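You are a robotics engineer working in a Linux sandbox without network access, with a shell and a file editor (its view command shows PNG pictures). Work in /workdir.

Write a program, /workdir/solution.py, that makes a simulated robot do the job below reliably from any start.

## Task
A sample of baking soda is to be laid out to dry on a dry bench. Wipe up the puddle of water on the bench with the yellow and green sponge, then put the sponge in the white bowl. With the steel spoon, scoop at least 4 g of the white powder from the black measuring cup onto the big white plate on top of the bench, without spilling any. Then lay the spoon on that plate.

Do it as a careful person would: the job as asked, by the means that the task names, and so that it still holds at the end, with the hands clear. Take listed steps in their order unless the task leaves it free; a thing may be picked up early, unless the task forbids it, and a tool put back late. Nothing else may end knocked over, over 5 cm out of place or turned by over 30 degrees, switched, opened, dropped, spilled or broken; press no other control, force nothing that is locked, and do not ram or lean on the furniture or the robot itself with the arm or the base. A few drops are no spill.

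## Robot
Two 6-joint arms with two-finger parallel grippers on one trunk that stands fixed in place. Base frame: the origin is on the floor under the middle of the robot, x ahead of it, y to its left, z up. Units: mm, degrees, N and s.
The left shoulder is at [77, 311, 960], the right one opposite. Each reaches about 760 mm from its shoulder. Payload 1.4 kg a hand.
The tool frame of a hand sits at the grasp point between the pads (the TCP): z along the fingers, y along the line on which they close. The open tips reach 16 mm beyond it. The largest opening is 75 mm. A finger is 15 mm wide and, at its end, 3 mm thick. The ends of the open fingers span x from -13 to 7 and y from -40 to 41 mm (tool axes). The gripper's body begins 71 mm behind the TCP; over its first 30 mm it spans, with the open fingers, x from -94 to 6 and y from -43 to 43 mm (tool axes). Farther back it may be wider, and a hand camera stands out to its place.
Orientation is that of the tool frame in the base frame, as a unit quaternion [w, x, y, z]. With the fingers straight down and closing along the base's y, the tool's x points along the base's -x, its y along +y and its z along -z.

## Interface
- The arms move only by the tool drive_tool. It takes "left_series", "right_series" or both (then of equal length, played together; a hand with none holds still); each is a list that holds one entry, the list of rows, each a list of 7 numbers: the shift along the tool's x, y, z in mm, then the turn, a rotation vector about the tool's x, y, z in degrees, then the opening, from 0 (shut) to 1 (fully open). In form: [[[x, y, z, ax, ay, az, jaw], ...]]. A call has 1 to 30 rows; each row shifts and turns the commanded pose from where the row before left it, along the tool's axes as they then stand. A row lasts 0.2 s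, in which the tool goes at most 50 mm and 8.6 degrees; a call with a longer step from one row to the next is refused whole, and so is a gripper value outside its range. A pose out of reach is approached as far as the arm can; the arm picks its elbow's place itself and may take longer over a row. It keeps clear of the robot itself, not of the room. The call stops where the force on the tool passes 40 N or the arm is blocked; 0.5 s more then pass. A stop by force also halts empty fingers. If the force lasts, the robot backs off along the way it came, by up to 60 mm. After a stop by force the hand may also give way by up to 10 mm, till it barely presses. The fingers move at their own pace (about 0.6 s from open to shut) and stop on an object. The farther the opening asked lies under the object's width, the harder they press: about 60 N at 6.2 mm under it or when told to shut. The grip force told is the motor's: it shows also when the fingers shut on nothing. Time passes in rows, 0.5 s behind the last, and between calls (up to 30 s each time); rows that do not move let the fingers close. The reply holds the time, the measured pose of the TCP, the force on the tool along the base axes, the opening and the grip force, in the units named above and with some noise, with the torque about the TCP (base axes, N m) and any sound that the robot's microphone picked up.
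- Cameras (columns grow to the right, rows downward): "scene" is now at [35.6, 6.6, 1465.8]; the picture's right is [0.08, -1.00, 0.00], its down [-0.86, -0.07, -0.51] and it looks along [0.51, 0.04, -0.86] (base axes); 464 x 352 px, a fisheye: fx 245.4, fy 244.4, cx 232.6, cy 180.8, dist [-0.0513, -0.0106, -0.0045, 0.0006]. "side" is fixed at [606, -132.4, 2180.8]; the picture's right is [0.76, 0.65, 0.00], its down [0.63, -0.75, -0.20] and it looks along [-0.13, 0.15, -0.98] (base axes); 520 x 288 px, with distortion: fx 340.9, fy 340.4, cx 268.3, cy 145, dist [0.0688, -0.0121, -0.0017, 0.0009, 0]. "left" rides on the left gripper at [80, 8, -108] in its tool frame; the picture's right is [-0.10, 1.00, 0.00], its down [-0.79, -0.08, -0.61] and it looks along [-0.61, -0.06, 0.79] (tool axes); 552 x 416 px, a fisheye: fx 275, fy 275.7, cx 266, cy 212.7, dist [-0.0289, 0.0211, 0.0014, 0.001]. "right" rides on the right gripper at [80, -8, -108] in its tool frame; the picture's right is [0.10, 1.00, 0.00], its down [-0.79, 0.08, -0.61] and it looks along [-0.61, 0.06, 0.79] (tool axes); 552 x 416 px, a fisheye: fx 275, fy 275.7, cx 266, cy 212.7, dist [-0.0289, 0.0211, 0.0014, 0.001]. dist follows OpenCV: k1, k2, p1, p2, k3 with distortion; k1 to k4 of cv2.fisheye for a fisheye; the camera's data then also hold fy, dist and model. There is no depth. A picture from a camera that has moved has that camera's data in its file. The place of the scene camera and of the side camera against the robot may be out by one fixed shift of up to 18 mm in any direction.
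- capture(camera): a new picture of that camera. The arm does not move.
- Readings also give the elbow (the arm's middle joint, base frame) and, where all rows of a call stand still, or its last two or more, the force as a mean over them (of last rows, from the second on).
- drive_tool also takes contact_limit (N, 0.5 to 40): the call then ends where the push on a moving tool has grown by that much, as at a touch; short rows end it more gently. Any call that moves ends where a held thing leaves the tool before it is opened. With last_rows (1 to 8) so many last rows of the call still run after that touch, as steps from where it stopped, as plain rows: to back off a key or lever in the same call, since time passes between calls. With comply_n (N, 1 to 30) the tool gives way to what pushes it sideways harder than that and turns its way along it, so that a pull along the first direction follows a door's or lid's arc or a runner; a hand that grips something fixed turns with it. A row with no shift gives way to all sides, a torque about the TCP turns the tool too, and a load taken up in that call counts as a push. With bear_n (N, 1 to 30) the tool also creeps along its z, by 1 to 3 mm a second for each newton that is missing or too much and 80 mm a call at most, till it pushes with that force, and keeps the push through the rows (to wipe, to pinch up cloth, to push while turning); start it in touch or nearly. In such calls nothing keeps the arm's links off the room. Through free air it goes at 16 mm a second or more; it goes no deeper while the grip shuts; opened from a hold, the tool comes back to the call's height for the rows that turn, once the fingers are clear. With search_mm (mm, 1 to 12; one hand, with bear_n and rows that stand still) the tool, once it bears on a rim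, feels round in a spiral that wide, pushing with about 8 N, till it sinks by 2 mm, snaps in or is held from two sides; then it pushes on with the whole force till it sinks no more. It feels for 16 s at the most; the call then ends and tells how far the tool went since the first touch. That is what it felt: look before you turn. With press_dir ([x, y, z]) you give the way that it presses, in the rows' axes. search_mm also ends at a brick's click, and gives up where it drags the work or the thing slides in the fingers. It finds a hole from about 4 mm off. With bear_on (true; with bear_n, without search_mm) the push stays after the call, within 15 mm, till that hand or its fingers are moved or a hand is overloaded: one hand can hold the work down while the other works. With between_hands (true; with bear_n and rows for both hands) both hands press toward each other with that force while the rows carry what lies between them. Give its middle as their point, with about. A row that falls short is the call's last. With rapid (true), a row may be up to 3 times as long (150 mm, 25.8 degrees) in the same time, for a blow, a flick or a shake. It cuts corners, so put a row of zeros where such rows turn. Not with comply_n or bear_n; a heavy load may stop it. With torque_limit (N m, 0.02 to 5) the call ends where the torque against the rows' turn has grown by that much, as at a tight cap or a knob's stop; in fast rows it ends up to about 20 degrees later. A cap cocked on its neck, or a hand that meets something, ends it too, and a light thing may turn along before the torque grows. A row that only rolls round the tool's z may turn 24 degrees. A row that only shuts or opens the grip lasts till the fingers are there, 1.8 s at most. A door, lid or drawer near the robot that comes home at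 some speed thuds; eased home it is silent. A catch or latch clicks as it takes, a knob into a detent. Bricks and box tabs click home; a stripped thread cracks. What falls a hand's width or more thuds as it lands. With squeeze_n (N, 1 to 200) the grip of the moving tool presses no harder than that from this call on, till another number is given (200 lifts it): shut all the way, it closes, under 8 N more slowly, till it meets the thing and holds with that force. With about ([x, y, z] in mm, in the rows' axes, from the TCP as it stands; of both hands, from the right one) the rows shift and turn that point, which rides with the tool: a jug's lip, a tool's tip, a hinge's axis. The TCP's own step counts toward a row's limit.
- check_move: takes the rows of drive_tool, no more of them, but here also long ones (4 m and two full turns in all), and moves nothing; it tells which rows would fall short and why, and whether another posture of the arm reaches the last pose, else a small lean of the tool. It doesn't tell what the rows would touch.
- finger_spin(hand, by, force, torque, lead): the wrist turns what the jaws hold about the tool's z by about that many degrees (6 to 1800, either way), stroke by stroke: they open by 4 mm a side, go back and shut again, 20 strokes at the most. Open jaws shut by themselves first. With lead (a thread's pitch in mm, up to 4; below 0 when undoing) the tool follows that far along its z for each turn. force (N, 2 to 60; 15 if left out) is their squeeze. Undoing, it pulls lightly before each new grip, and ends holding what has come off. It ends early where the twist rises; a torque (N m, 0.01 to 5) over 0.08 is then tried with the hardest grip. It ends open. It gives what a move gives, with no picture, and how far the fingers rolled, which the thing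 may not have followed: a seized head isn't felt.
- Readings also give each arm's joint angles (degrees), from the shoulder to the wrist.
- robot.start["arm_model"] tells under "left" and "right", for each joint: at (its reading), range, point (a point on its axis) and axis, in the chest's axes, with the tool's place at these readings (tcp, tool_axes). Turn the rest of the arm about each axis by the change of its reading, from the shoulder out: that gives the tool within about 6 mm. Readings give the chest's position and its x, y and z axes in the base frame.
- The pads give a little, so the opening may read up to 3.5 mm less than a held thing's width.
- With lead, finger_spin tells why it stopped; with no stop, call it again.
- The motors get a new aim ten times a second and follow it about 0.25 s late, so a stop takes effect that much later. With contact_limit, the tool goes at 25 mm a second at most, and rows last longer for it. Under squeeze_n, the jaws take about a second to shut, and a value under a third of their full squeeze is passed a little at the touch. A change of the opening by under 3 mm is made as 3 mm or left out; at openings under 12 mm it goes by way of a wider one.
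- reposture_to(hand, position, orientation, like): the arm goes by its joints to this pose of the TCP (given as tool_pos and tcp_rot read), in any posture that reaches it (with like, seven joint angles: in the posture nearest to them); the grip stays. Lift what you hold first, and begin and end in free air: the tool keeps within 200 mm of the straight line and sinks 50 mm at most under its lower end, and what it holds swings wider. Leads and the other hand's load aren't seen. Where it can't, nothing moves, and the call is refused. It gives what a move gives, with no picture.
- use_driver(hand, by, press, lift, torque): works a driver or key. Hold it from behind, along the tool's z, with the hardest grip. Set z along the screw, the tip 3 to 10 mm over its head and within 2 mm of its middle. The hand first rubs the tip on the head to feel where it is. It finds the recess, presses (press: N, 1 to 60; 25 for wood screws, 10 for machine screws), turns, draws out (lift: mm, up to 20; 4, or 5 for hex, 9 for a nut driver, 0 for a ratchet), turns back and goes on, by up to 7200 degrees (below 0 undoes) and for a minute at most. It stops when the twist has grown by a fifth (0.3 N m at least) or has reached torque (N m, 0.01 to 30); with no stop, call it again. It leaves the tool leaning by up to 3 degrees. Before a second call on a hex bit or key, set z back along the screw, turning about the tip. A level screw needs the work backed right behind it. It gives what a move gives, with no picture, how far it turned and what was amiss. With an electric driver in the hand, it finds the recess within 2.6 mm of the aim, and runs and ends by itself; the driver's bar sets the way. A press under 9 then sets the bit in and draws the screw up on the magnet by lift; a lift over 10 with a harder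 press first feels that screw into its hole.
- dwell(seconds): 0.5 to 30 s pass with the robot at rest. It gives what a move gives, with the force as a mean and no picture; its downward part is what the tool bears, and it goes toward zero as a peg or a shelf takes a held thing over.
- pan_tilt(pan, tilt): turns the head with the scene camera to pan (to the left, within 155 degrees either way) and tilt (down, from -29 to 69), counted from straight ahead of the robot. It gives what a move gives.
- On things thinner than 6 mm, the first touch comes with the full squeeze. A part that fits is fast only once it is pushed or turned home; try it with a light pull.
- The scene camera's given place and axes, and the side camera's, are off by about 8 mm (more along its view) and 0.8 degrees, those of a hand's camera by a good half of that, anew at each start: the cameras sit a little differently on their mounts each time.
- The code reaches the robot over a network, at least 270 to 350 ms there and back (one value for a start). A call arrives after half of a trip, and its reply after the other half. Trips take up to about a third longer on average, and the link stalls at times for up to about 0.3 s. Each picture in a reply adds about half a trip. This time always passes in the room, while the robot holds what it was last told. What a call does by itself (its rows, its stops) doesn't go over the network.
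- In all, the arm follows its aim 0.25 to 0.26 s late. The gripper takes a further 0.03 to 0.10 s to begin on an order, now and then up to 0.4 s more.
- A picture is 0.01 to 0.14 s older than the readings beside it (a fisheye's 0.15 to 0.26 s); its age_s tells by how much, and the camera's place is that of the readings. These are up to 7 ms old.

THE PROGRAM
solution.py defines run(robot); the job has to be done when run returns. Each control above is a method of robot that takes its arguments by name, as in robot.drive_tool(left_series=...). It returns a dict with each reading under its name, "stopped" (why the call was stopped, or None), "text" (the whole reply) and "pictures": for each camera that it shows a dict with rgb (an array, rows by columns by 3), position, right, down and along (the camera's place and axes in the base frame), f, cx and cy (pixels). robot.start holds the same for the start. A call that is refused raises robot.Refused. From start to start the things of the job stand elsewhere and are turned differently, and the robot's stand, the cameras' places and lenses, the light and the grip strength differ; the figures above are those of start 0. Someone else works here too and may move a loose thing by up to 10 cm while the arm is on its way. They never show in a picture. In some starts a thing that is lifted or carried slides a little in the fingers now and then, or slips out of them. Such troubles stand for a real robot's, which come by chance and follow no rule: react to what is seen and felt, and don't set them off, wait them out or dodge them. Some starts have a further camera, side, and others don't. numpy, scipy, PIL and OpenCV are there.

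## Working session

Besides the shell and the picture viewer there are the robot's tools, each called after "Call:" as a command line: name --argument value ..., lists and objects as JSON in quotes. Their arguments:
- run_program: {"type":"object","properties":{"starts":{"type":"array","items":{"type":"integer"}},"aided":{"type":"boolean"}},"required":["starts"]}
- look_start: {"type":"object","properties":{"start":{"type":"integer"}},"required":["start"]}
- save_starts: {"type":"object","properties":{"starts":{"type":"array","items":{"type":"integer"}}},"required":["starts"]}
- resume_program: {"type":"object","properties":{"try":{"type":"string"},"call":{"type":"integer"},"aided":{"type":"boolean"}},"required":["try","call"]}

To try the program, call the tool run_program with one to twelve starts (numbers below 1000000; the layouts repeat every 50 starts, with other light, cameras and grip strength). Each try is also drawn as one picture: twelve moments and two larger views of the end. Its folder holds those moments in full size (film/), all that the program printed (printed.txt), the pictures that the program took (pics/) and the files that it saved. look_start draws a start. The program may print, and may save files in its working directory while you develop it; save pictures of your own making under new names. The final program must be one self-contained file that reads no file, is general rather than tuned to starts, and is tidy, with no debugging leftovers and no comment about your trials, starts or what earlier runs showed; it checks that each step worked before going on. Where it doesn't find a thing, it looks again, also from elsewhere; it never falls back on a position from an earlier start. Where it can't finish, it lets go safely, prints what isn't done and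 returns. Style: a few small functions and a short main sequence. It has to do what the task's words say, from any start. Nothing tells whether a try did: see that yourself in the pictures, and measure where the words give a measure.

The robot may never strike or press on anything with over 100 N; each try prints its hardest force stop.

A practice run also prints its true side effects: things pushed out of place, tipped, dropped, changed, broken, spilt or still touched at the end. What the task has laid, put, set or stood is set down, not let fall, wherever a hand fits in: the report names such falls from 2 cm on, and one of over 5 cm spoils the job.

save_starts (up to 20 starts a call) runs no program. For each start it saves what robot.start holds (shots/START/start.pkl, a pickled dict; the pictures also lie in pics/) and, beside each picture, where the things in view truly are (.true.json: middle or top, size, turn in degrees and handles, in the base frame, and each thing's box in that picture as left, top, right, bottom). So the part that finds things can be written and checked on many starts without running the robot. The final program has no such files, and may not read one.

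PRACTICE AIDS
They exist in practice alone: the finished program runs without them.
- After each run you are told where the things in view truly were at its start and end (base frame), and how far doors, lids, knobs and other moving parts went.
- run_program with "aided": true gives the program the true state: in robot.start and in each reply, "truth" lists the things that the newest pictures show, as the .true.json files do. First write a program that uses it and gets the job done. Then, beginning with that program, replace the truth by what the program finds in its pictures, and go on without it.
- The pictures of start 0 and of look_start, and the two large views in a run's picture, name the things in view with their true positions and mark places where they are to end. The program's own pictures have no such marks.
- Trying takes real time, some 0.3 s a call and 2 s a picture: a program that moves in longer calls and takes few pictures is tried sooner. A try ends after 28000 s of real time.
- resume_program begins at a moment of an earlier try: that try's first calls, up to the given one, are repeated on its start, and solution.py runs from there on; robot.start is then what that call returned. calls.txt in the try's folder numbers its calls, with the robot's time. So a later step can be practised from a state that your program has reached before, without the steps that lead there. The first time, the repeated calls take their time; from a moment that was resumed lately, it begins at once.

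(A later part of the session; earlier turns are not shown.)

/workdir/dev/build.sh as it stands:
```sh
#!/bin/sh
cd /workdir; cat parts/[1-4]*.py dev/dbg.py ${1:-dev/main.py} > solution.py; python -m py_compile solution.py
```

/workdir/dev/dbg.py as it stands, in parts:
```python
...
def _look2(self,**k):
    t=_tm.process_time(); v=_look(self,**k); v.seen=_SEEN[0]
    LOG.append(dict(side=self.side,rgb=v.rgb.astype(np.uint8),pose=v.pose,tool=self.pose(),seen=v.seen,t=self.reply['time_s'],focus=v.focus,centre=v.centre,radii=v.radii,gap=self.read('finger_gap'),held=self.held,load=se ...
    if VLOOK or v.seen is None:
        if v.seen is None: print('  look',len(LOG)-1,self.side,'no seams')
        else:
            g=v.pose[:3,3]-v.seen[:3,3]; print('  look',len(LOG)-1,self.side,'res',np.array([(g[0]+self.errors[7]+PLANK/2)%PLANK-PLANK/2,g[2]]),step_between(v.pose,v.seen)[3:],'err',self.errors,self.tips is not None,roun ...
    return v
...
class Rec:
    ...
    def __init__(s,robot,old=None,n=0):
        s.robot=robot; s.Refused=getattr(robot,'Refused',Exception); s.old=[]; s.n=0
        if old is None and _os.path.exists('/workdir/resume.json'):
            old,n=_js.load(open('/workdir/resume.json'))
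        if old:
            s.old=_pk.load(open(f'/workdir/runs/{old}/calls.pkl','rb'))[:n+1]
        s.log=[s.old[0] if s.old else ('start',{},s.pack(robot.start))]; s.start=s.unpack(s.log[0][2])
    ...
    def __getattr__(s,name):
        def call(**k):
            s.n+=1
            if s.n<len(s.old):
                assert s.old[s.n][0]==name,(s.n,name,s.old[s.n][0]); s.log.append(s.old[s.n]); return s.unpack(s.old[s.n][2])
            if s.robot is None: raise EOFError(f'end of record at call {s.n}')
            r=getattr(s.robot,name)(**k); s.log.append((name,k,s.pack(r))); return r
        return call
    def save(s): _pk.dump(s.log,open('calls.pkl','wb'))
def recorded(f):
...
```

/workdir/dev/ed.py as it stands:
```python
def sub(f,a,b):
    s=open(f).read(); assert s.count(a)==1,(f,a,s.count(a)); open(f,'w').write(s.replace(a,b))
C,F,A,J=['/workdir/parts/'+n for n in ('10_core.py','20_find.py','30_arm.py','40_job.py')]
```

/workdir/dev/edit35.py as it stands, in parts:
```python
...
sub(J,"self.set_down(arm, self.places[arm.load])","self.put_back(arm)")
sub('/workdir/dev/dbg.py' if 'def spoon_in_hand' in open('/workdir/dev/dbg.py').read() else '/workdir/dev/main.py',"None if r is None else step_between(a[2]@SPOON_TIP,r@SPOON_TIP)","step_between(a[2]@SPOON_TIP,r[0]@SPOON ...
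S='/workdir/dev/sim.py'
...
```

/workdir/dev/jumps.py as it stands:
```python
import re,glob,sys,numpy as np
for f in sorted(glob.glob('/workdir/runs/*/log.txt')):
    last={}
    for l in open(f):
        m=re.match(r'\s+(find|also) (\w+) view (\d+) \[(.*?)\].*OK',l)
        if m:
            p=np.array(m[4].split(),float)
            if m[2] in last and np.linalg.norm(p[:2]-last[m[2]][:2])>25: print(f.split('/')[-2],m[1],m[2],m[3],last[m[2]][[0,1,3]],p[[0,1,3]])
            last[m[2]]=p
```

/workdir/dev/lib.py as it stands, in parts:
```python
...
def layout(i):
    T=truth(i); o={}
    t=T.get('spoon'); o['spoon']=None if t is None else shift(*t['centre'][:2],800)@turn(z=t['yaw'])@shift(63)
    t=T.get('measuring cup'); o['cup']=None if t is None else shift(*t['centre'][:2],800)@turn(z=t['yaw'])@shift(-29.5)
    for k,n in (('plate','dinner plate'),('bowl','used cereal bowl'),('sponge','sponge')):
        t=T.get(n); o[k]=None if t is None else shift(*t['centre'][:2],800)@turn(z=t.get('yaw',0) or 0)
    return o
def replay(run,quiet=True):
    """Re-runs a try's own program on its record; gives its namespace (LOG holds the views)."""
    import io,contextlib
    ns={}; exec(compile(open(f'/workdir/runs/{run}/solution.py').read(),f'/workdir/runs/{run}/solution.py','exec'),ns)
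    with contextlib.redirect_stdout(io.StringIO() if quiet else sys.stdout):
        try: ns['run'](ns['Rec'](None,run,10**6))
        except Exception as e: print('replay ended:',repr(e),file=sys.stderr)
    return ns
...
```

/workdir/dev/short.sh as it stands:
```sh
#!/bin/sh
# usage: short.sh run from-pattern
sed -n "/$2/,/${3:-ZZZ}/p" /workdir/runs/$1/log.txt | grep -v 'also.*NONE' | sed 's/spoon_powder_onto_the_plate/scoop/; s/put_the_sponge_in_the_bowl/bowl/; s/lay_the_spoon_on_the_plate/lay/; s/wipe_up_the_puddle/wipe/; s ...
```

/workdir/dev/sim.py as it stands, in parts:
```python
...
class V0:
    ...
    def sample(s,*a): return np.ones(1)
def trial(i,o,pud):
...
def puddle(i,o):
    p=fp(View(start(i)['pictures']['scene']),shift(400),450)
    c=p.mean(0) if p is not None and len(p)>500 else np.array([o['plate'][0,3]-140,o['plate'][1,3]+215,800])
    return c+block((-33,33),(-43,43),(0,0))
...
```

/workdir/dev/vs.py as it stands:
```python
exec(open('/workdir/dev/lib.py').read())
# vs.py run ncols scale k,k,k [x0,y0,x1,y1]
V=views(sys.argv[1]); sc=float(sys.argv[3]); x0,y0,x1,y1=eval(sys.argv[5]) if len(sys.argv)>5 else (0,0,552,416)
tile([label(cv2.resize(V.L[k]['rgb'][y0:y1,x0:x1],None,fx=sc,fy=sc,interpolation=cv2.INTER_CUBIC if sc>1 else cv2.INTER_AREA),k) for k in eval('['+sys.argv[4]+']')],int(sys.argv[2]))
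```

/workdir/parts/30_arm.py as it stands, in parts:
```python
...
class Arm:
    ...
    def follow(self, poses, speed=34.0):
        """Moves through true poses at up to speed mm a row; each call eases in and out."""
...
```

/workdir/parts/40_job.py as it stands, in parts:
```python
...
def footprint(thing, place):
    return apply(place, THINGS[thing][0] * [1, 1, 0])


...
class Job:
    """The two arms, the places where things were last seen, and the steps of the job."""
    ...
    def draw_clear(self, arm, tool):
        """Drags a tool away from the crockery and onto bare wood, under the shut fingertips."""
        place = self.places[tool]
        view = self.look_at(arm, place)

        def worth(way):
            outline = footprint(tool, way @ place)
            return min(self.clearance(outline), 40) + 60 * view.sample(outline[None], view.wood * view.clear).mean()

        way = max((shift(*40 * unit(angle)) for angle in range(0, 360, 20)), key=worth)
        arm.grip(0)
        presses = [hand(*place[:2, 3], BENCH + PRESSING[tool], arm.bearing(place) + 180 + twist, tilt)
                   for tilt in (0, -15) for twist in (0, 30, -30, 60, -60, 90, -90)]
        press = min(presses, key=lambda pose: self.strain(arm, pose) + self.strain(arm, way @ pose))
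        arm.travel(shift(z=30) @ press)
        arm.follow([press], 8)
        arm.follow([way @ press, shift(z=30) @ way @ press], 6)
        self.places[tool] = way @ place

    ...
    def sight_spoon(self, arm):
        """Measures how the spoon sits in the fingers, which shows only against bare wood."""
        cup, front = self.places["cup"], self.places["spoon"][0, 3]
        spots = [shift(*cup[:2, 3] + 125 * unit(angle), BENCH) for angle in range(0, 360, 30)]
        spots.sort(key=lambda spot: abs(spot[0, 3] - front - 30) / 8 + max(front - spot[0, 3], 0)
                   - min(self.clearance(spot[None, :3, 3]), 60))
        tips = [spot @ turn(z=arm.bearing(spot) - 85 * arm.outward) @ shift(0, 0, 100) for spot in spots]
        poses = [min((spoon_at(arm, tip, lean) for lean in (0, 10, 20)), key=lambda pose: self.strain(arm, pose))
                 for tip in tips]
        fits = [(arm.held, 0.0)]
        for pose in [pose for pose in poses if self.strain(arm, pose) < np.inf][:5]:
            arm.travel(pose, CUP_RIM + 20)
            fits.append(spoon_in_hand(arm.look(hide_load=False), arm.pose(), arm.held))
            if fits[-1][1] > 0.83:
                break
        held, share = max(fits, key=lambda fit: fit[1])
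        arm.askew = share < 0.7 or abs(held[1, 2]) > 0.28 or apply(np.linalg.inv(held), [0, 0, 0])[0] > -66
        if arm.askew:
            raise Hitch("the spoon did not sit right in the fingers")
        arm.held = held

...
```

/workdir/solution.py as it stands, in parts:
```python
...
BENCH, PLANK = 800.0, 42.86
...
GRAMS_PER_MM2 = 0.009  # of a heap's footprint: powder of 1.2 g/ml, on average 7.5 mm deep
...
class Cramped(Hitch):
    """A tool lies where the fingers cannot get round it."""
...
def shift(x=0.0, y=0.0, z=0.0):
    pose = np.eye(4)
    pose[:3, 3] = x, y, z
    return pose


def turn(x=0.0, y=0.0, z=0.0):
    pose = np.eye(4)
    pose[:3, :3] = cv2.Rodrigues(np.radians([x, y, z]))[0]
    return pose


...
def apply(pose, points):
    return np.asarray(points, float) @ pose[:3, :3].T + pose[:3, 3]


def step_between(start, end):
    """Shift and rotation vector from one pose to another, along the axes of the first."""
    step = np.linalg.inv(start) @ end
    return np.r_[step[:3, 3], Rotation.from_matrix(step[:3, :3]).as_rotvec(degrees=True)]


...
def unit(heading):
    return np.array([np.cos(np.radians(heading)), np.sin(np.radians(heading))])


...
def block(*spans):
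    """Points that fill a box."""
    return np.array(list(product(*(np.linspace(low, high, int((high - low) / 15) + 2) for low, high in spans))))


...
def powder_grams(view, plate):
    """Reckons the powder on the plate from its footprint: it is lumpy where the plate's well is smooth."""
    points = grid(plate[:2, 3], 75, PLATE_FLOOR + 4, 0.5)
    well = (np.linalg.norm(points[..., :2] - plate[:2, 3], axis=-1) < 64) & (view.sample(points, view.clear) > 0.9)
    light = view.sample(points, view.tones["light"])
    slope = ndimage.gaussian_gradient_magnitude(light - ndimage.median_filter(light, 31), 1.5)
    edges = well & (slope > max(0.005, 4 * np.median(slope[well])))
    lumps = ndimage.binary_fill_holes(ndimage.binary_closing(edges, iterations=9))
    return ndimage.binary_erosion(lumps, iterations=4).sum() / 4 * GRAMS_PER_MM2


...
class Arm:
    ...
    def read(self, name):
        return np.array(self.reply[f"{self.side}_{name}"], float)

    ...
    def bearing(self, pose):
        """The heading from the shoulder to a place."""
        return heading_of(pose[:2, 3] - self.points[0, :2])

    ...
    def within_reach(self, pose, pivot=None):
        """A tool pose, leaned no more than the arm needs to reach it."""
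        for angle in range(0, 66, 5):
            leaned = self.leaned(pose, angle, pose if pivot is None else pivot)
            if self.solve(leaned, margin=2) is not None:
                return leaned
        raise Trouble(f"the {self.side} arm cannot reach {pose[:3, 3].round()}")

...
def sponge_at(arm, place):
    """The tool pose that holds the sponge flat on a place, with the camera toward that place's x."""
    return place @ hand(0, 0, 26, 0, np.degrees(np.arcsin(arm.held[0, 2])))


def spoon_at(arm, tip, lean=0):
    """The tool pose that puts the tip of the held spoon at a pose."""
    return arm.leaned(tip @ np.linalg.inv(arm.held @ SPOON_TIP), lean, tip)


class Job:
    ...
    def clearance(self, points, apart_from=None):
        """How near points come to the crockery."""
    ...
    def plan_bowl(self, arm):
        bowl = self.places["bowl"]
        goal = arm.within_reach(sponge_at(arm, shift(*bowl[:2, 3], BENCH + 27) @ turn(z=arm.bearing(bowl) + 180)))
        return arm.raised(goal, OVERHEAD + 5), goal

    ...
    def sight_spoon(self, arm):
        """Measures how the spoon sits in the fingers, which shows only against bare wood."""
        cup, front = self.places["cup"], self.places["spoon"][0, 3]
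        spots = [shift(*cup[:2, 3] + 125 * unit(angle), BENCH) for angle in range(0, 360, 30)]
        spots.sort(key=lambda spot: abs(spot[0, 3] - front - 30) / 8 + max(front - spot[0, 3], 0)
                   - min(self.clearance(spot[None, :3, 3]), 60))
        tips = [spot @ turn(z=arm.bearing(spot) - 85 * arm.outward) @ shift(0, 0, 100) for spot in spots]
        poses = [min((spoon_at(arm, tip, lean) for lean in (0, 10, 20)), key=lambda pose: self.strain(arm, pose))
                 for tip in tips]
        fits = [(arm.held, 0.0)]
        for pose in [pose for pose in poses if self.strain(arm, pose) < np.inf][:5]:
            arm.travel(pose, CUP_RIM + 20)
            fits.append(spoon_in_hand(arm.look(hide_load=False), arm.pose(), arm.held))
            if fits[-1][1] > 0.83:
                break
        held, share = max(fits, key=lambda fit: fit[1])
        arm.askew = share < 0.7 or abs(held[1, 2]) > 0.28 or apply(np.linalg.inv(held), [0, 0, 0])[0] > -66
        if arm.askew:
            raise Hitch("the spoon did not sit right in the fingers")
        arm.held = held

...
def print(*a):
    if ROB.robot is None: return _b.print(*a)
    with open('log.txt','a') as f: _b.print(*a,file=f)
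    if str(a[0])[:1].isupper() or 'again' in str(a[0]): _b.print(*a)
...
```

```bash
cd /workdir; python3 dev/jumps.py | grep ^035; dev/short.sh 035_start42 "find spoon" "inhand" | grep -v also | head -40;  dev/short.sh 035_start38 "find spoon" "inhand" | grep -v also | head -20; grep -h inhand runs/035_*/log.txt
```

```text
035_start38 also bowl 10 [ 6.835e+02  1.750e+02 -3.000e-01] [538.4  52.6   6.9]
035_start38 find spoon 14 [ 341.4 -150.6  -98.5] [346.8 -62.5 -98.8]
035_start45 find plate 11 [ 4.918e+02 -9.800e+00  3.000e-01] [461.6  -5.9  -1.4]
035_start45 find cup 12 [ 358.9 -207.6 -158.3] [ 329.7 -216.2 -160.4]
 find spoon view 13 [ 279.3 -212. 800. -89.5] 0.72 0.94 OK
[72] 170s pick_up/approach r [ 280. -134. 868.] miss [ 2. -2. 1.] F [0. 0. 2.] gap 30.0 
 find spoon view 14 [ 279.3 -209.2 800. -89.6] 0.75 0.93 OK
[75] 176s pick_up r [ 279. -131. 821.] miss [ 0. -1. 2.] F [ 1. -1. 1.] gap 30.0 
[79] 183s pick_up r [ 280. -127. 865.] miss [ 1. 2. -2.] F [ 2. 0. -3.] gap 7.9 
[82] 194s scoop/sight_spoon r [ 324. -309. 905.] miss [ 1. -3. -1.] F [ 3. -1. -1.] gap 7.9 
 inhand view 15 0.69 [ 1.6 1. -11.3 1.4 5.7 0.4] along -81
 find spoon view 13 [ 341.4 -150.6 800. -98.5] 0.69 0.96 OK
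[71] 162s pick_up/approach r [356. -71. 868.] miss [3. 0. 2.] F [-4. -3. -1.] gap 29.4 
 find spoon view 14 [346.8 -62.5 800. -98.8] 0.62 0.92 OK
[74] 169s pick_up/approach r [359. 17. 867.] miss [0. 0. 2.] F [-4. -4. 0.] gap 29.4 
 find spoon view 15 [347.7 -61.1 800. -99. ] 0.71 0.93 OK
[77] 177s pick_up r [361. 18. 819.] miss [ 0. -0. 2.] F [-2. -1. 1.] gap 29.4 
[81] 185s pick_up r [360. 18. 859.] miss [-0. 0. -7.] F [ 3. 4. -0.] gap 8.1 
[84] 197s scoop/sight_spoon r [ 346. -477. 904.] miss [ 0. -2. -1.] F [ 1. -1. -1.] gap 8.1 
 inhand view 16 0.94 [-0.9 -0.4 -3.5 0.2 6.8 -0.1] along -79
   inhand view 16 1.0 [ -1.8   0.3   4.5   0.9 -10.2   1.1] along -75
   inhand view 15 1.0 [-0.4  2.4 -3.4  1.1  2.6  0.8] along -79
   inhand view 16 0.94 [-0.9 -0.4 -3.5  0.2  6.8 -0.1] along -79
   inhand view 20 0.97 [ 1.1 -1.1 -4.8  0.4  2.8 -0.7] along -80
   inhand view 15 0.69 [  1.6   1.  -11.3   1.4   5.7   0.4] along -81
   inhand view 16 1.0 [ 0.9  1.8 -8.8  0.   5.4  0.3] along -81
   inhand view 20 0.49 [ -1.8  -0.5 -21.2   0.2  10.3   0.5] along -81
   inhand view 21 0.99 [ -4.5   0.5 -25.3   0.2  12.    0.5] along -80
   inhand view 25 0.48 [ 0.2 -0.4 -3.2  0.5  0.3  0. ] along -80
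   inhand view 26 1.0 [-1.4 -0.7 -6.8 -0.7  2.5 -0.2] along -79
   inhand view 30 0.58 [ 0.6 -0.  -6.   0.1  2.2  0.5] along -80
   inhand view 31 0.97 [ 0.4  0.4 -4.2 -0.2  0.9  0.3] along -79
   inhand view 15 1.0 [1.5 1.2 1.4 0.8 3.  0.1] along -83
   inhand view 16 0.97 [ 3.  -0.4 -1.2 -0.3  1.5 -0. ] along -83
   inhand view 15 0.97 [-0.4  0.5  2.   0.   1.3  0.3] along -77
   inhand view 15 1.0 [-2.  -0.4 -2.6  2.3  7.4  0.3] along -77
```

View /workdir/runs/035_start42/film.png

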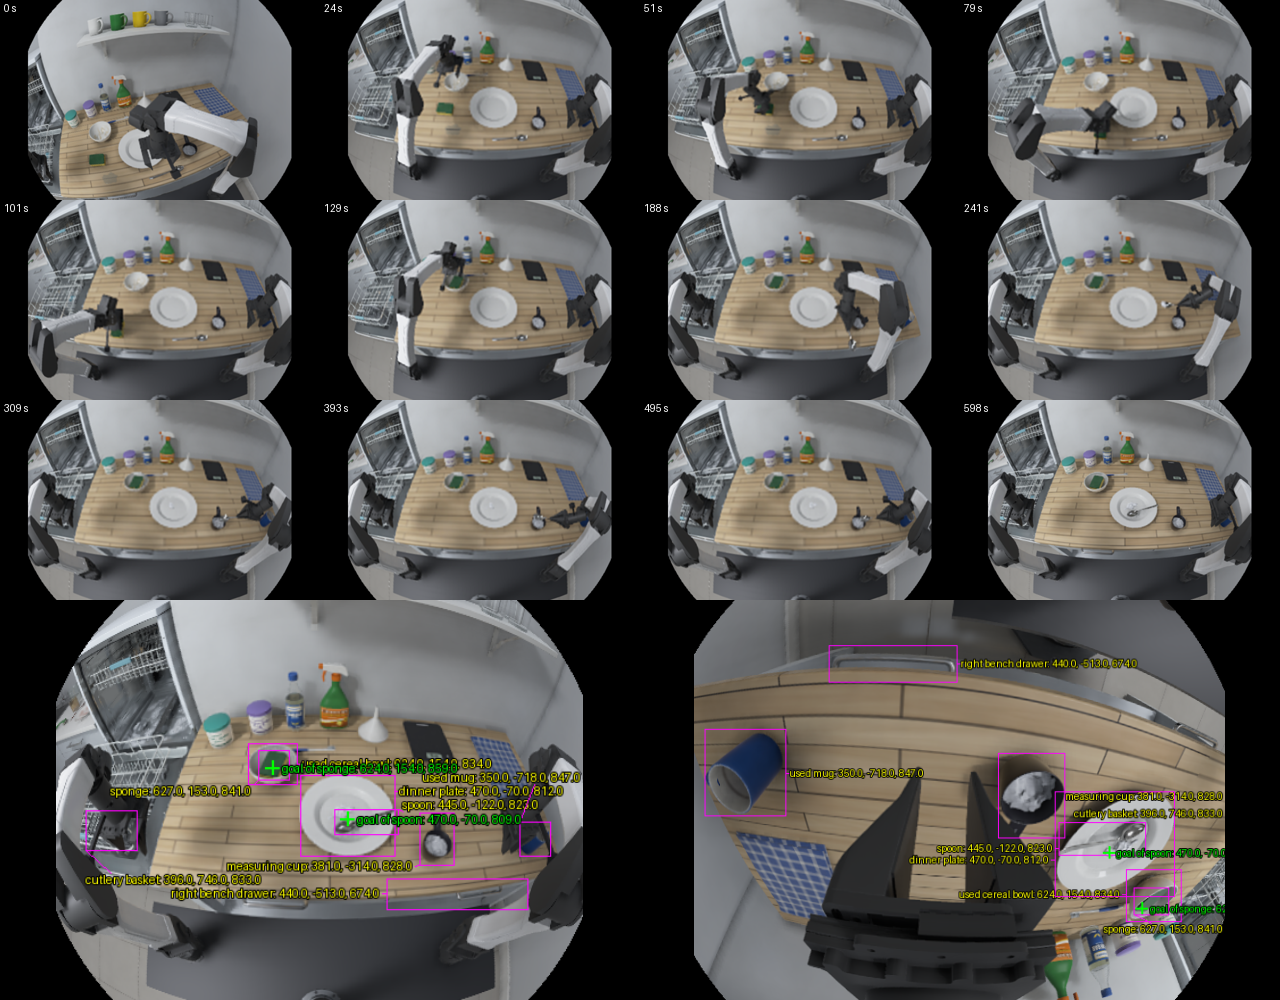

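```bash
cd /workdir; grep "find plate\|About\|find cup" runs/035_start42/log.txt | cut -c1-100; python3 dev/vs.py 035_start42 3 0.8 15,19,20,24,29,34
```

```text
   find plate view 2 [474.8 -77.  800.   -0.1] 0.9 1.0 OK
   find plate view 11 [473.  -68.6 800.    0.2] 0.73 1.0 OK
   find cup view 12 [ 351.6 -309.7  800.    -9. ] 0.73 1.0 OK
   find cup view 17 [ 349.1 -305.8  800.    -9. ] 0.65 0.97 OK
   find plate view 18 [465.  -64.5 800.    0.1] 0.73 1.0 OK
   find plate view 19 [466.2 -66.1 800.    0.1] 0.71 1.0 OK
About 3 g of powder are on the plate.
   find cup view 22 [ 349.7 -307.4  800.    -9. ] 0.63 1.0 OK
   find plate view 23 [466.2 -65.1 800.    0.1] 0.65 1.0 OK
   find plate view 24 [467.  -65.9 800.    0.2] 0.8 1.0 OK
About 5 g of powder are on the plate.
   find cup view 27 [ 349.9 -307.6  800.    -9. ] 0.71 1.0 OK
   find plate view 28 [466.6 -64.8 800.    0.7] 0.64 0.95 OK
   find plate view 29 [466.8 -65.8 800.    0.3] 0.47 0.95 OK
About 7 g of powder are on the plate.
   find cup view 32 [ 349.9 -307.6  800.    -9.1] 0.71 1.0 OK
   find plate view 33 [466.9 -64.8 800.    0.5] 0.62 0.97 OK
   find plate view 34 [466.8 -65.6 800.    0.3] 0.56 0.98 OK
About 8 g of powder are on the plate.
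   find plate view 35 [466.7 -67.  800.    0.1] 0.59 1.0 OK
```

View /workdir/out/a.png

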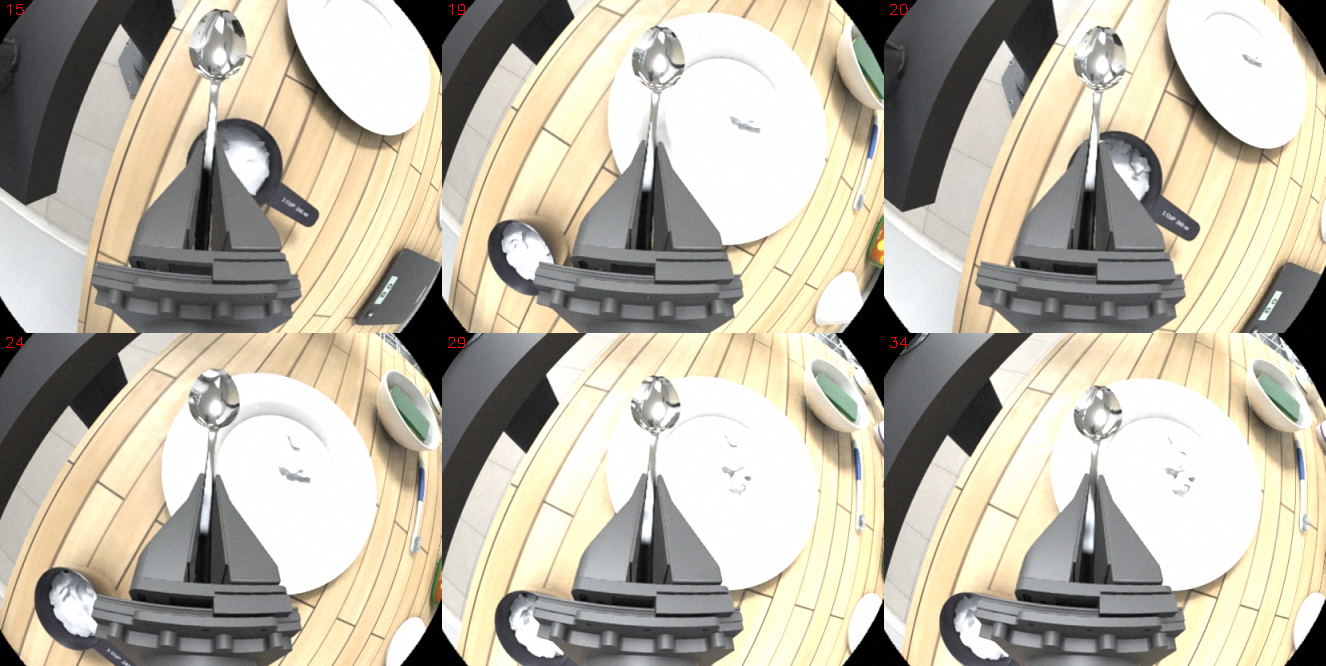

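```bash
cd /workdir; dev/short.sh 035_start12 "find plate view 2" "green view" | grep -v "also" | cut -c1-110; python3 dev/vs.py 035_start12 3 0.8 7,9,10
```

```text
 find plate view 2 [597.3 -26.5 800. -0.3] 0.87 1.0 OK
[13] 26s locate/look_at l [648. 221. 939.] miss [ 3. -0. 5.] F [ 4. -1. 2.] gap 74.9 
 find bowl view 3 [759. 189.4 800. 1.4] 0.52 0.63 OK
[16] 32s locate/look_at l [431. 228. 960.] miss [0. 1. 0.] F [ 4. -1. 2.] gap 74.9 
[19] 37s pick_up/locate/look_at l [478. 347. 958.] miss [-0. 2. -0.] F [-4. -2. -2.] gap 74.9 
 find sponge view 5 [530.6 321.3 800. 22.1] 0.92 1.0 OK
[23] 44s pick_up/approach l [529. 321. 874.] miss [-1. -1. 0.] F [ 1. -0. 2.] gap 74.9 
 find sponge view 6 [530.7 319.1 800. 22. ] 0.87 0.97 OK
[26] 48s pick_up l [530. 319. 827.] miss [-1. 0. 1.] F [-0. 1. 2.] gap 74.9 
[30] 57s pick_up l [530. 319. 871.] miss [-1. -0. -3.] F [ 1. 0. -2.] gap 43.3 
[32] 62s wipe/look_at l [479. 380. 931.] miss [1. 1. 1.] F [-4. -2. 0.] gap 43.3 
[35] 70s wipe l [450. 269. 844.] miss [-2. -1. -2.] F [0. 0. 2.] gap 43.3 
[39] 88s wipe l [461. 262. 828.] miss [ 8. -8. 7.] F [ 4. -2. -1.] gap 43.3 
[42] 93s wipe l [451. 270. 849.] miss [-2. -1. -2.] F [ 1. -0. -2.] gap 38.6 
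[44] 100s wipe/is_dry/look_at l [477. 379. 931.] miss [-1. 1. 1.] F [-5. -1. -2.] gap 38.6 
 dry? True 0.0 [0.1 1.6 2.1 2.5]
[47] 106s bowl/approach l [757. 189. 944.] miss [-2. -1. 4.] F [2. 0. 2.] gap 38.6 
 look 9 left no seams
 find bowl view 9 [757.7 174.4 800. -0.4] 0.27 0.86 OK
[50] 110s bowl/approach l [757. 175. 937.] miss [-0. 1. -3.] F [-3. 1. 1.] gap 38.6 
 look 10 left no seams
 find bowl view 10 [759.5 174. 800. -0. ] 0.27 0.8 OK
[53] 117s bowl l [762. 173. 858.] miss [ 2. -1. 5.] F [-2. 2. 2.] gap 38.6 
[58] 126s bowl/let_go l [762. 173. 915.] miss [ 0. -1. -7.] F [ 4. -1. -1.] gap 69.4 
[60] 131s is_put_away/look_at l [669. 191. 906.] miss [ 0. 1. -6.] F [ 6. -2. 0.] gap 69.4 
 green view 11 0.67
 find plate view 20 [579.2 -15.3 800. 0.1] 0.89 1.0 OK
About 18 g of powder are on the plate.
[115] 300s lay/approach r [546. -73. 911.] miss [2. 2. 5.] F [-4. -2. -1.] gap 7.8 
 find plate view 21 [580.9 -15.6 800. 0.1] 0.92 1.0 OK
[118] 306s lay r [548. -73. 851.] miss [1. 0. 4.] F [-2. -1. -1.] gap 7.8 
[122] 312s lay/let_go r [550. -71. 914.] miss [1. 1. 0.] F [6. 3. 1.] gap 25.7 
[125] 322s is_put_away/look_at r [516. -48. 972.] miss [-1. 2. -2.] F [4. 1. 1.] gap 25.7 
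[128] 331s park r [ 250. -428. 999.] miss [-0. -2. -1.] F [ 3. -2. 2.] gap 25.7 
The job is done.
```

View /workdir/out/a.png

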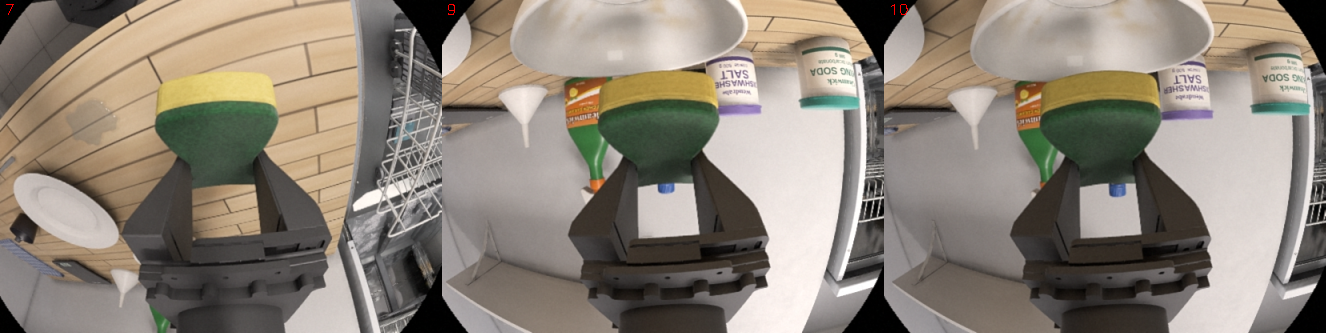

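```bash
cd /workdir; cat > dev/e.py <<'E'
exec(open('/workdir/dev/ed.py').read())
sub(F,'''    return ndimage.binary_erosion(lumps, iterations=4).sum() / 4 * GRAMS_PER_MM2
''','''    burnt_out = np.median(view.sample(points)[well]) > 248  # then only the heap's shaded half shows
    return ndimage.binary_erosion(lumps, iterations=4).sum() / 4 * GRAMS_PER_MM2 * (2 if burnt_out else 1)
''')
s=open(J).read()
a=s.index('        spots = [shift(*cup[:2, 3] + 125'); b=s.index('        poses = [min((spoon_at(arm, tip, lean)')
s=s[:a]+'''        spots = [shift(*cup[:2, 3] + 135 * unit(angle), BENCH + 100) for angle in range(0, 360, 20)]

        def unfitness(tip):
            ground = apply(tip, block((-100, 60), (0, 0), (-100, -100)))
            return (abs(tip[0, 3] - front - 30) / 8 + max(front - ground[:, 0].min(), 0)
                    - min(self.clearance(ground), 45))

        tips = sorted((spot @ turn(z=arm.bearing(spot) - 85 * arm.outward) for spot in spots), key=unfitness)
'''+s[b:]
open(J,'w').write(s)
sub(J,'''        goal = arm.within_reach(sponge_at(arm, shift(*bowl[:2, 3], BENCH + 27) @ turn(z=arm.bearing(bowl) + 180)))
''','''        seat = shift(*bowl[:2, 3], BENCH + 27) @ turn(z=arm.bearing(bowl) + 180)
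        goal = arm.within_reach(sponge_at(arm, seat), shift(z=15) @ seat)
''')
D='/workdir/dev/dbg.py'
sub(D,'''                assert s.old[s.n][0]==name,(s.n,name,s.old[s.n][0]); s.log''','''                assert s.old[s.n][0]==name,(s.n,name,s.old[s.n][0]); s.track(k,*s.old[s.n][1:]); s.log''')
sub(D,'''            r=getattr(s.robot,name)(**k)''','''            for key in list(s.off):
                if key in k:
                    row=k[key][0][0]; row[:6]=map(float,step_between(np.eye(4),s.off.pop(key)@shift(*row[:3])@turn(*row[3:6])))
            r=getattr(s.robot,name)(**k)''')
sub(D,'''    def save(s):''','''    def track(s,new,old,r):
        for key in [key for key in new if key.endswith('_series')]:
            A=np.eye(4); B=np.eye(4)
            for row in old[key][0]: A=A@shift(*row[:3])@turn(*row[3:6])
            for row in new[key][0]: B=B@shift(*row[:3])@turn(*row[3:6])
            s.off[key]=np.eye(4) if r['stopped'] else np.linalg.inv(A)@s.off.get(key,np.eye(4))@B
    def save(s):''')
sub(D,"s.old=[]; s.n=0","s.old=[]; s.n=0; s.off={}")
E
python3 dev/e.py; dev/build.sh; cat > dev/dry.py <<'E'
import sys,io,contextlib,numpy as np
ns={}; exec(compile(open('/workdir/solution.py').read(),'solution.py','exec'),ns)
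R=ns['Rec'](None,sys.argv[1],int(sys.argv[2])); buf=io.StringIO()
with contextlib.redirect_stdout(buf):
    try: ns['run'](R)
    except Exception as e: print('replay ended:',repr(e))
print('\n'.join(buf.getvalue().splitlines()[-int(sys.argv[3]):])); print({k:ns['step_between'](np.eye(4),v) for k,v in R.off.items()})
E
python3 dev/dry.py 034_start42 73 6; python3 dev/sim.py "[9,12,13,29,30,35,40,42,45,49]"
```

```text
[74] 171s pick_up/draw_clear/look_at r [ 280. -132.  868.] miss [-56.  89. -82.] F [ 0. -1.  1.] gap 33.7 
Stopping, as end of record at call 74.
Not done: spoon powder onto the plate
Not done: lay the spoon on the plate
[75] 143s give_up/park l [ 248.  426. 1000.] miss [-2. -0.  0.] F [3. 2. 2.] gap 70.3 
[76] 171s give_up/park r [ 280. -132.  868.] miss [  30.  294. -132.] F [ 0. -1.  1.] gap 33.7 
{'left_series': array([ 0.4,  0.1,  0. , -0. ,  0. ,  0. ]), 'right_series': array([-0.,  0., -0., -0., -0.,  0.])}
9 [426. 130.] ok [] {'pick_up': 9, 'bowlwall': 5} 287 7.8
12 [430. 195.] ok [] {'pick_up': 9, 'bowlwall': 9, 'tiproll': 5} 302 8.0
13 [432. 262.] ok [] {'pick_up': 9, 'tiproll': 4} 299 8.3
29 [430. 242.] ok [] {'pick_up': 9, 'bowlwall': 9, 'spoon_powder': 10, 'tiproll': 10} 290 7.8
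30 [435. 191.] ok [] {'pick_up': 9, 'bowlwall': 9, 'tiproll': 10} 296 7.5
35 [419. 228.] ok [] {'tiproll': -5, 'layroll': 6} 293 7.9
40 [424. 197.] ok [] {'pick_up': 9, 'bowlwall': 9, 'tiproll': 10} 292 8.0
42 [339. 145.] ok [] {'pick_up': 9} 291 6.8
45 [321. 260.] ok [] {'pick_up': 9} 288 6.8
49 [338. 149.] ok [] {'pick_up': 9} 289 6.5
```

```bash
cd /workdir; echo '["034_start42", 73]' > resume.json; sed -n 72,75p runs/034_start42/calls.txt
```

```text
72 171.0 s drive_tool
73 171.3 s capture
74 179.0 s drive_tool
75 184.2 s drive_tool
```

Call:
resume_program --try "034_start42" --call 73

```text
start 42: the program ran to its end; ended at 563 s after 120 calls; force stops 0; side effects: none; picture: runs/036_start42/film.png
truly, at the start (base frame, mm): sponge middle [450.0, 203.0, 816.0]; used cereal bowl middle [624.0, 154.0, 834.0], turned -178.0 degrees; spoon middle [280.0, -150.0, 809.0], turned -90.0 degrees; measuring cup middle [381.0, -314.0, 828.0], turned -9.0 degrees; dinner plate middle [470.0, -70.0, 812.0], turned -90.0 degrees; cutlery basket middle [396.0, 746.0, 833.0], turned 0.0 degrees
truly, at the end (base frame, mm): sponge middle [627.0, 152.0, 841.0]; used cereal bowl middle [624.0, 154.0, 834.0], turned -178.0 degrees; spoon middle [445.0, -117.0, 823.0], turned 117.0 degrees; measuring cup middle [380.0, -313.0, 828.0], turned -9.0 degrees; dinner plate middle [470.0, -70.0, 812.0], turned -90.0 degrees; used mug middle [350.0, -718.0, 847.0], turned -90.0 degrees; right bench drawer middle [440.0, -513.0, 674.0], slid to 0.0 (shut 0.0, open 420.0); cutlery basket middle [396.0, 746.0, 833.0], turned 0.0 degrees
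truly, parts that move: right bench drawer slides from 0 (shut) to 420 (open) mm: 0 at the start, 0 to 0 on the way, 0 at the end; left bench drawer slides from 0 (shut) to 420 (open) mm: 0 at the start, 0 to 0 on the way, 0 at the end; spray bottle trigger turns from 0 (shut) to 20 (open) degrees: -0 at the start, -0 to -0 on the way, -0 at the end; kitchen scale tare button slides from 0 (shut) to 2 (open) mm: -0 at the start, -0 to -0 on the way, -0 at the end
Trying again, as the spoon lay where it could not be grasped.
About 7 g of powder are on the plate.
Trying again, as the spoon did not sit right in the fingers.
About 13 g of powder are on the plate.
The job is done.
```

```bash
cd /workdir; rm resume.json; dev/short.sh 036_start42 "find spoon" "The job" | grep -v also | cut -c1-120; python3 dev/vs.py 036_start42 3 0.8 15,16,17,22,23,24
```

```text
 find spoon view 13 [ 279.2 -211. 800. -89.1] 0.7 0.93 OK
[72] 171s pick_up/approach r [ 279. -132. 868.] miss [ 1. -1. 1.] F [ 0. -1. 1.] gap 33.7 
 find spoon view 14 [ 335.5 -221. 800. -86.8] 0.75 0.95 OK
[75] 186s pick_up/draw_clear/look_at r [ 334. -222. 949.] miss [-1. -1. -1.] F [ 1. 1. -0.] gap 29.7 
[80] 194s pick_up/draw_clear r [ 335. -221. 844.] miss [-1. -0. 1.] F [-0. 1. 2.] gap 0.0 
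[82] 198s pick_up/draw_clear r [ 336. -221. 820.] miss [ 0. -0. 7.] F [-1. 0. 7.] gap 0.0 
[84] 206s pick_up/draw_clear r [ 299. -208. 840.] miss [ 1. -1. -3.] F [ 1. -0. -3.] gap 0.0 
Trying again, as the spoon lay where it could not be grasped.
[86] 210s pick_up/locate/look_at r [ 298. -207. 958.] miss [-0. 1. -2.] F [ 1. 0. -2.] gap 0.0 
 find spoon view 16 [ 314.3 -210.8 800. -88. ] 0.66 0.83 OK
[91] 222s pick_up/approach r [ 310. -132. 863.] miss [-1. -1. -1.] F [ 0. -1. 2.] gap 30.0 
 find spoon view 17 [ 315.5 -205.6 800. -88.5] 0.45 0.56 OK
[94] 228s pick_up r [ 313. -126. 816.] miss [-1. -0. -0.] F [ 0. -1. 2.] gap 30.0 
[98] 235s pick_up r [ 313. -126. 863.] miss [-0. 0. -1.] F [ 1. 1. -3.] gap 8.2 
[101] 248s scoop/sight_spoon r [ 321. -540. 901.] miss [ 0. -1. -1.] F [-3. 4. -1.] gap 8.2 
 inhand view 18 0.92 [ 0.9 3.8 1.1 14.2 -1.2 2.3] along -81
[104] 256s scoop/approach r [ 351. -366. 903.] miss [-2. 1. -1.] F [ 2. -2. -1.] gap 8.2 
 find cup view 19 [ 350.5 -306.5 800. -9.3] 0.77 0.95 OK
[110] 286s scoop r [ 353. -395. 903.] miss [-1. -1. -1.] F [-2. 2. -2.] gap 8.2 
[114] 306s scoop/approach r [ 539. -140. 907.] miss [ 2. -1. 3.] F [-5. -2. -3.] gap 8.2 
 find plate view 20 [467.4 -64.1 800. -0.1] 0.83 0.97 OK
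[120] 331s scoop r [489. -65. 936.] miss [ 2. -1. -0.] F [1. 0. 1.] gap 8.2 
[123] 344s scoop r [ 535. -133. 906.] miss [2. 1. 2.] F [-5. 0. -1.] gap 7.9 
[125] 351s scoop/approach r [ 406. -159. 903.] miss [-2. -0. -1.] F [ 4. -1. -0.] gap 7.9 
 find plate view 21 [469. -66.7 800. -0.1] 0.78 1.0 OK
About 7 g of powder are on the plate.
[128] 358s scoop/sight_spoon r [ 319. -535. 902.] miss [ 1. 2. -2.] F [ 2. -1. -0.] gap 7.9 
 inhand view 22 1.0 [-0.5 4.1 4.6 6.5 -3.8 2.9] along -80
Trying again, as the spoon did not sit right in the fingers.
[134] 387s put_back r [ 316. -123. 859.] miss [2. 1. 1.] F [-0. -0. 1.] gap 1.7 
[136] 391s put_back r [ 316. -124. 823.] miss [1. 1. 5.] F [-0. -0. 5.] gap 1.7 
[140] 398s put_back/let_go r [ 318. -122. 883.] miss [ 2. 1. -2.] F [ 1. -1. -2.] gap 29.7 
[142] 404s pick_up/locate/look_at r [ 316. -207. 959.] miss [ 0. -2. -1.] F [2. 2. 1.] gap 29.7 
 find spoon view 23 [ 337.6 -208.7 800. -75.6] 0.67 0.78 OK
[146] 415s pick_up/approach r [ 318. -131. 867.] miss [-0. -0. 0.] F [ 0. -0. 2.] gap 29.7 
 find spoon view 24 [ 337. -204.4 800. -74.7] 0.62 0.82 OK
[149] 421s pick_up r [ 317. -127. 819.] miss [1. 0. 1.] F [ 0. -1. 1.] gap 29.7 
[153] 428s pick_up r [ 318. -126. 865.] miss [ 2. 1. -1.] F [ 1. -1. -2.] gap 7.9 
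[156] 441s scoop/sight_spoon r [ 319. -540. 903.] miss [-1. -3. -1.] F [-2. 5. -0.] gap 7.9 
 inhand view 25 1.0 [-0.2 3.4 -0.2 0.3 0.2 1.4] along -80
[159] 448s scoop/approach r [ 346. -362. 904.] miss [-2. 0. -0.] F [ 3. -3. -1.] gap 7.9 
 find cup view 26 [ 348.9 -305.1 800. -8.6] 0.71 0.97 OK
[165] 478s scoop r [ 344. -394. 904.] miss [ 0. -2. -1.] F [-0. 4. -1.] gap 7.9 
[168] 491s scoop/approach r [ 478. -146. 907.] miss [ 0. -1. 3.] F [-2. -1. 0.] gap 7.9 
 find plate view 27 [465.4 -65.6 800. 0.1] 0.93 1.0 OK
[173] 513s scoop r [462. -45. 933.] miss [-4. 0. -2.] F [ 2. 3. -1.] gap 7.9 
[176] 524s scoop r [ 473. -144. 905.] miss [-1. -0. 1.] F [ 5. 2. -1.] gap 7.9 
[178] 529s scoop/approach r [ 408. -158. 904.] miss [1. 0. 0.] F [ 4. -1. -0.] gap 7.9 
 find plate view 28 [466.2 -66. 800. 0. ] 0.71 1.0 OK
About 13 g of powder are on the plate.
[181] 535s lay/approach r [ 451. -125. 904.] miss [1. 1. 2.] F [-5. -3. -2.] gap 7.9 
 find plate view 29 [466.6 -66.7 800. 0. ] 0.84 1.0 OK
[184] 542s lay r [ 451. -126. 842.] miss [1. 0. 4.] F [0. 0. 3.] gap 7.9 
[188] 549s lay/let_go r [ 453. -126. 902.] miss [ 2. -0. -1.] F [ 1. 1. -2.] gap 25.7 
[190] 556s is_put_away/look_at r [428. -88. 984.] miss [-1. 0. -0.] F [-0. 1. -2.] gap 25.7 
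[193] 563s park r [ 249. -425. 999.] miss [-1. 1. -1.] F [ 2. -1. 1.] gap 25.7 
The job is done.
```

View /workdir/out/a.png

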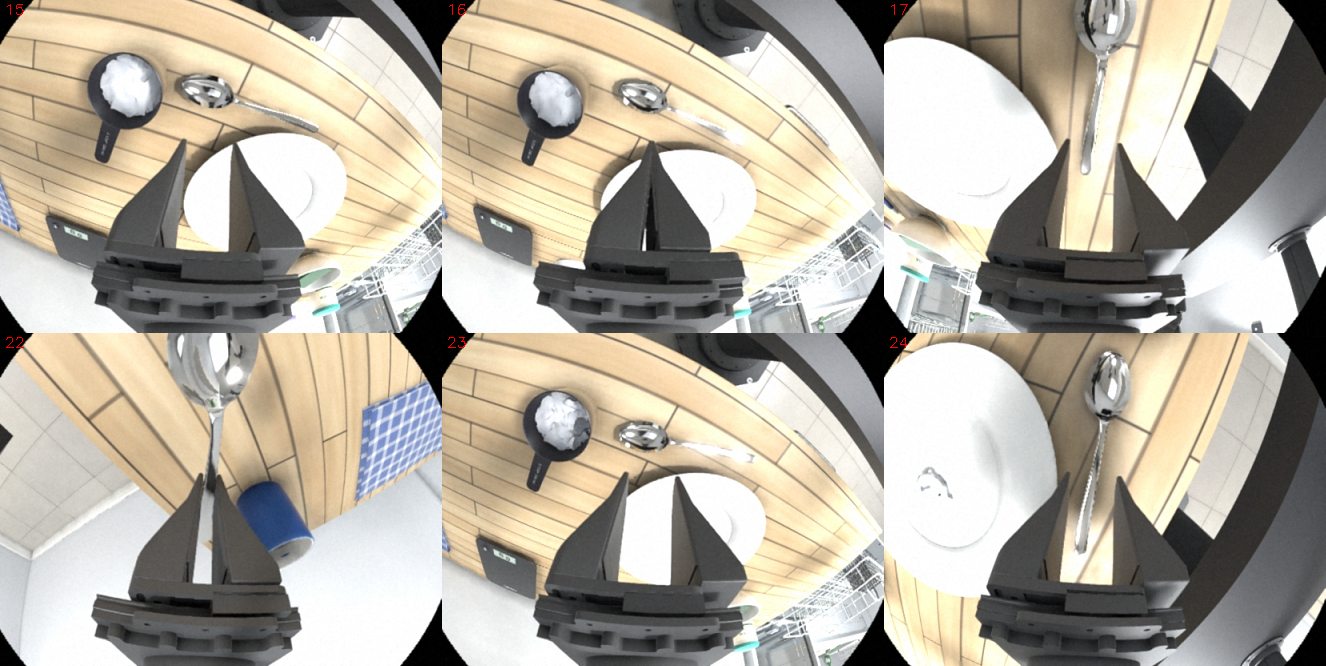

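```bash
cd /workdir; cat > dev/e.py <<'E'
exec(open('/workdir/dev/ed.py').read())
sub(J,'''        arm.follow([press], 8)
        arm.follow([way @ press, shift(z=30) @ way @ press], 6)
''','''        for pose in (press, way @ press, shift(z=30) @ way @ press):
            arm.follow([pose], 6)
''')
sub(J,"shift(*40 * unit(angle))","shift(*45 * unit(angle))")
sub(J,'''        arm.askew = share < 0.7 or abs(held[1, 2]) > 0.28 or apply(np.linalg.inv(held), [0, 0, 0])[0] > -66
''','''        roll, stick_out = np.degrees(np.arcsin(held[1, 2])), -np.linalg.inv(held)[0, 3]
        arm.askew = share < 0.7 or abs(roll) > 8 or stick_out < 66
''')
E
python3 dev/e.py; cat > dev/simmove.py <<'E'
exec(open('/workdir/dev/sim.py').read().split("if __name__")[0])
thing=sys.argv[1]; rng=np.random.default_rng(int(sys.argv[3]))
for i in eval(sys.argv[2]):
    o=layout(i); pud=puddle(i,o); J=Job.__new__(Job); edge=o['spoon'][0,3]-60
    for _ in range(50):
        d=rng.uniform(55,95)*unit(rng.uniform(0,360)); p=shift(*d)@o[thing]; J.places={**o,thing:p}
        ok=J.clearance(footprint(thing,p),thing)>2 and all(J.clearance(footprint(t,o[t]))>2 for t in ('spoon','sponge')) and footprint(thing,p)[:,0].min()>edge and footprint(thing,p)[:,0].max()<o['plate'][0,3]+215
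        if ok: break
    else: continue
    o[thing]=p; r=trial(i,o,pud); w={k:v for k,v in r[2].items() if v<4}
    if r[1] or w or r[0]!='ok': print(thing,i,d.round(),p[:2,3].round(),r[0],r[1][:1],w,flush=True)
print(thing,'done')
E
(python3 dev/simmove.py cup "range(0,50,2)" 1 > out/s1.txt; python3 dev/simmove.py bowl "range(0,50,4)" 1 >> out/s1.txt) & (python3 dev/simmove.py plate "range(1,50,2)" 1 > out/s2.txt;  python3 dev/simmove.py bowl "range(1,50,4)" 2 >> out/s2.txt); wait; cat out/s1.txt out/s2.txt | cut -c1-220
```

```text
cup 36 [-88.  -5.] [ 318. -252.] ok [] {'spoon_powder': 2}
cup done
bowl 32 [-40. -44.] [632. 221.] ok [] {'held pick_up': 2, 'held wipel': 2}
bowl 40 [-74.  34.] [646. 214.] ok [] {'held pick_up': 0, 'held wipel': 0}
bowl done
plate 5 [-60.  31.] [510.  11.] ok ['Trying again, as the spoon lay where it could not be grasped.'] {'pick_up': 2}
plate 9 [74. -9.] [644. -79.] ok [] {'tiproll': -1}
plate 11 [ 60. -12.] [630. -32.] ok [] {'tiproll': 3}
plate 13 [ 69. -39.] [639.  -9.] ok [] {'handle spoon_powder': 3, 'tiproll': -3}
plate 29 [-41. -49.] [529. -19.] ok [] {'pick_up': 3}
plate 31 [78. 12.] [648.  -8.] ok [] {'tiproll': -3}
plate 35 [ 66. -58.] [636. -28.] ok [] {'tiproll': -10, 'layroll': 2}
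plate 39 [36. 74.] [606.  54.] ok [] {'tiproll': -4}
plate 41 [71.  3.] [641. -17.] ok [] {'tiproll': 0}
plate 43 [-58.  31.] [469.  27.] ok ['Trying again, as the spoon lay where it could not be grasped.'] {}
plate done
bowl 41 [-60.  53.] [660. 233.] ok [] {'held pick_up': 3}
bowl done
```

```bash
cd /workdir; cat dev/build.sh; cat > dev/force.py <<'E'
_pg=Job.plan_grasp; _done=set()
def _pg2(s,arm,thing):
    if thing not in _done:
        _done.add(thing); raise Cramped('forced')
    return _pg(s,arm,thing)
Job.plan_grasp=_pg2
E
dev/build.sh; cat dev/force.py >> solution.py
```

```text
#!/bin/sh
cd /workdir; cat parts/[1-4]*.py dev/dbg.py ${1:-dev/main.py} > solution.py; python -m py_compile solution.py
```

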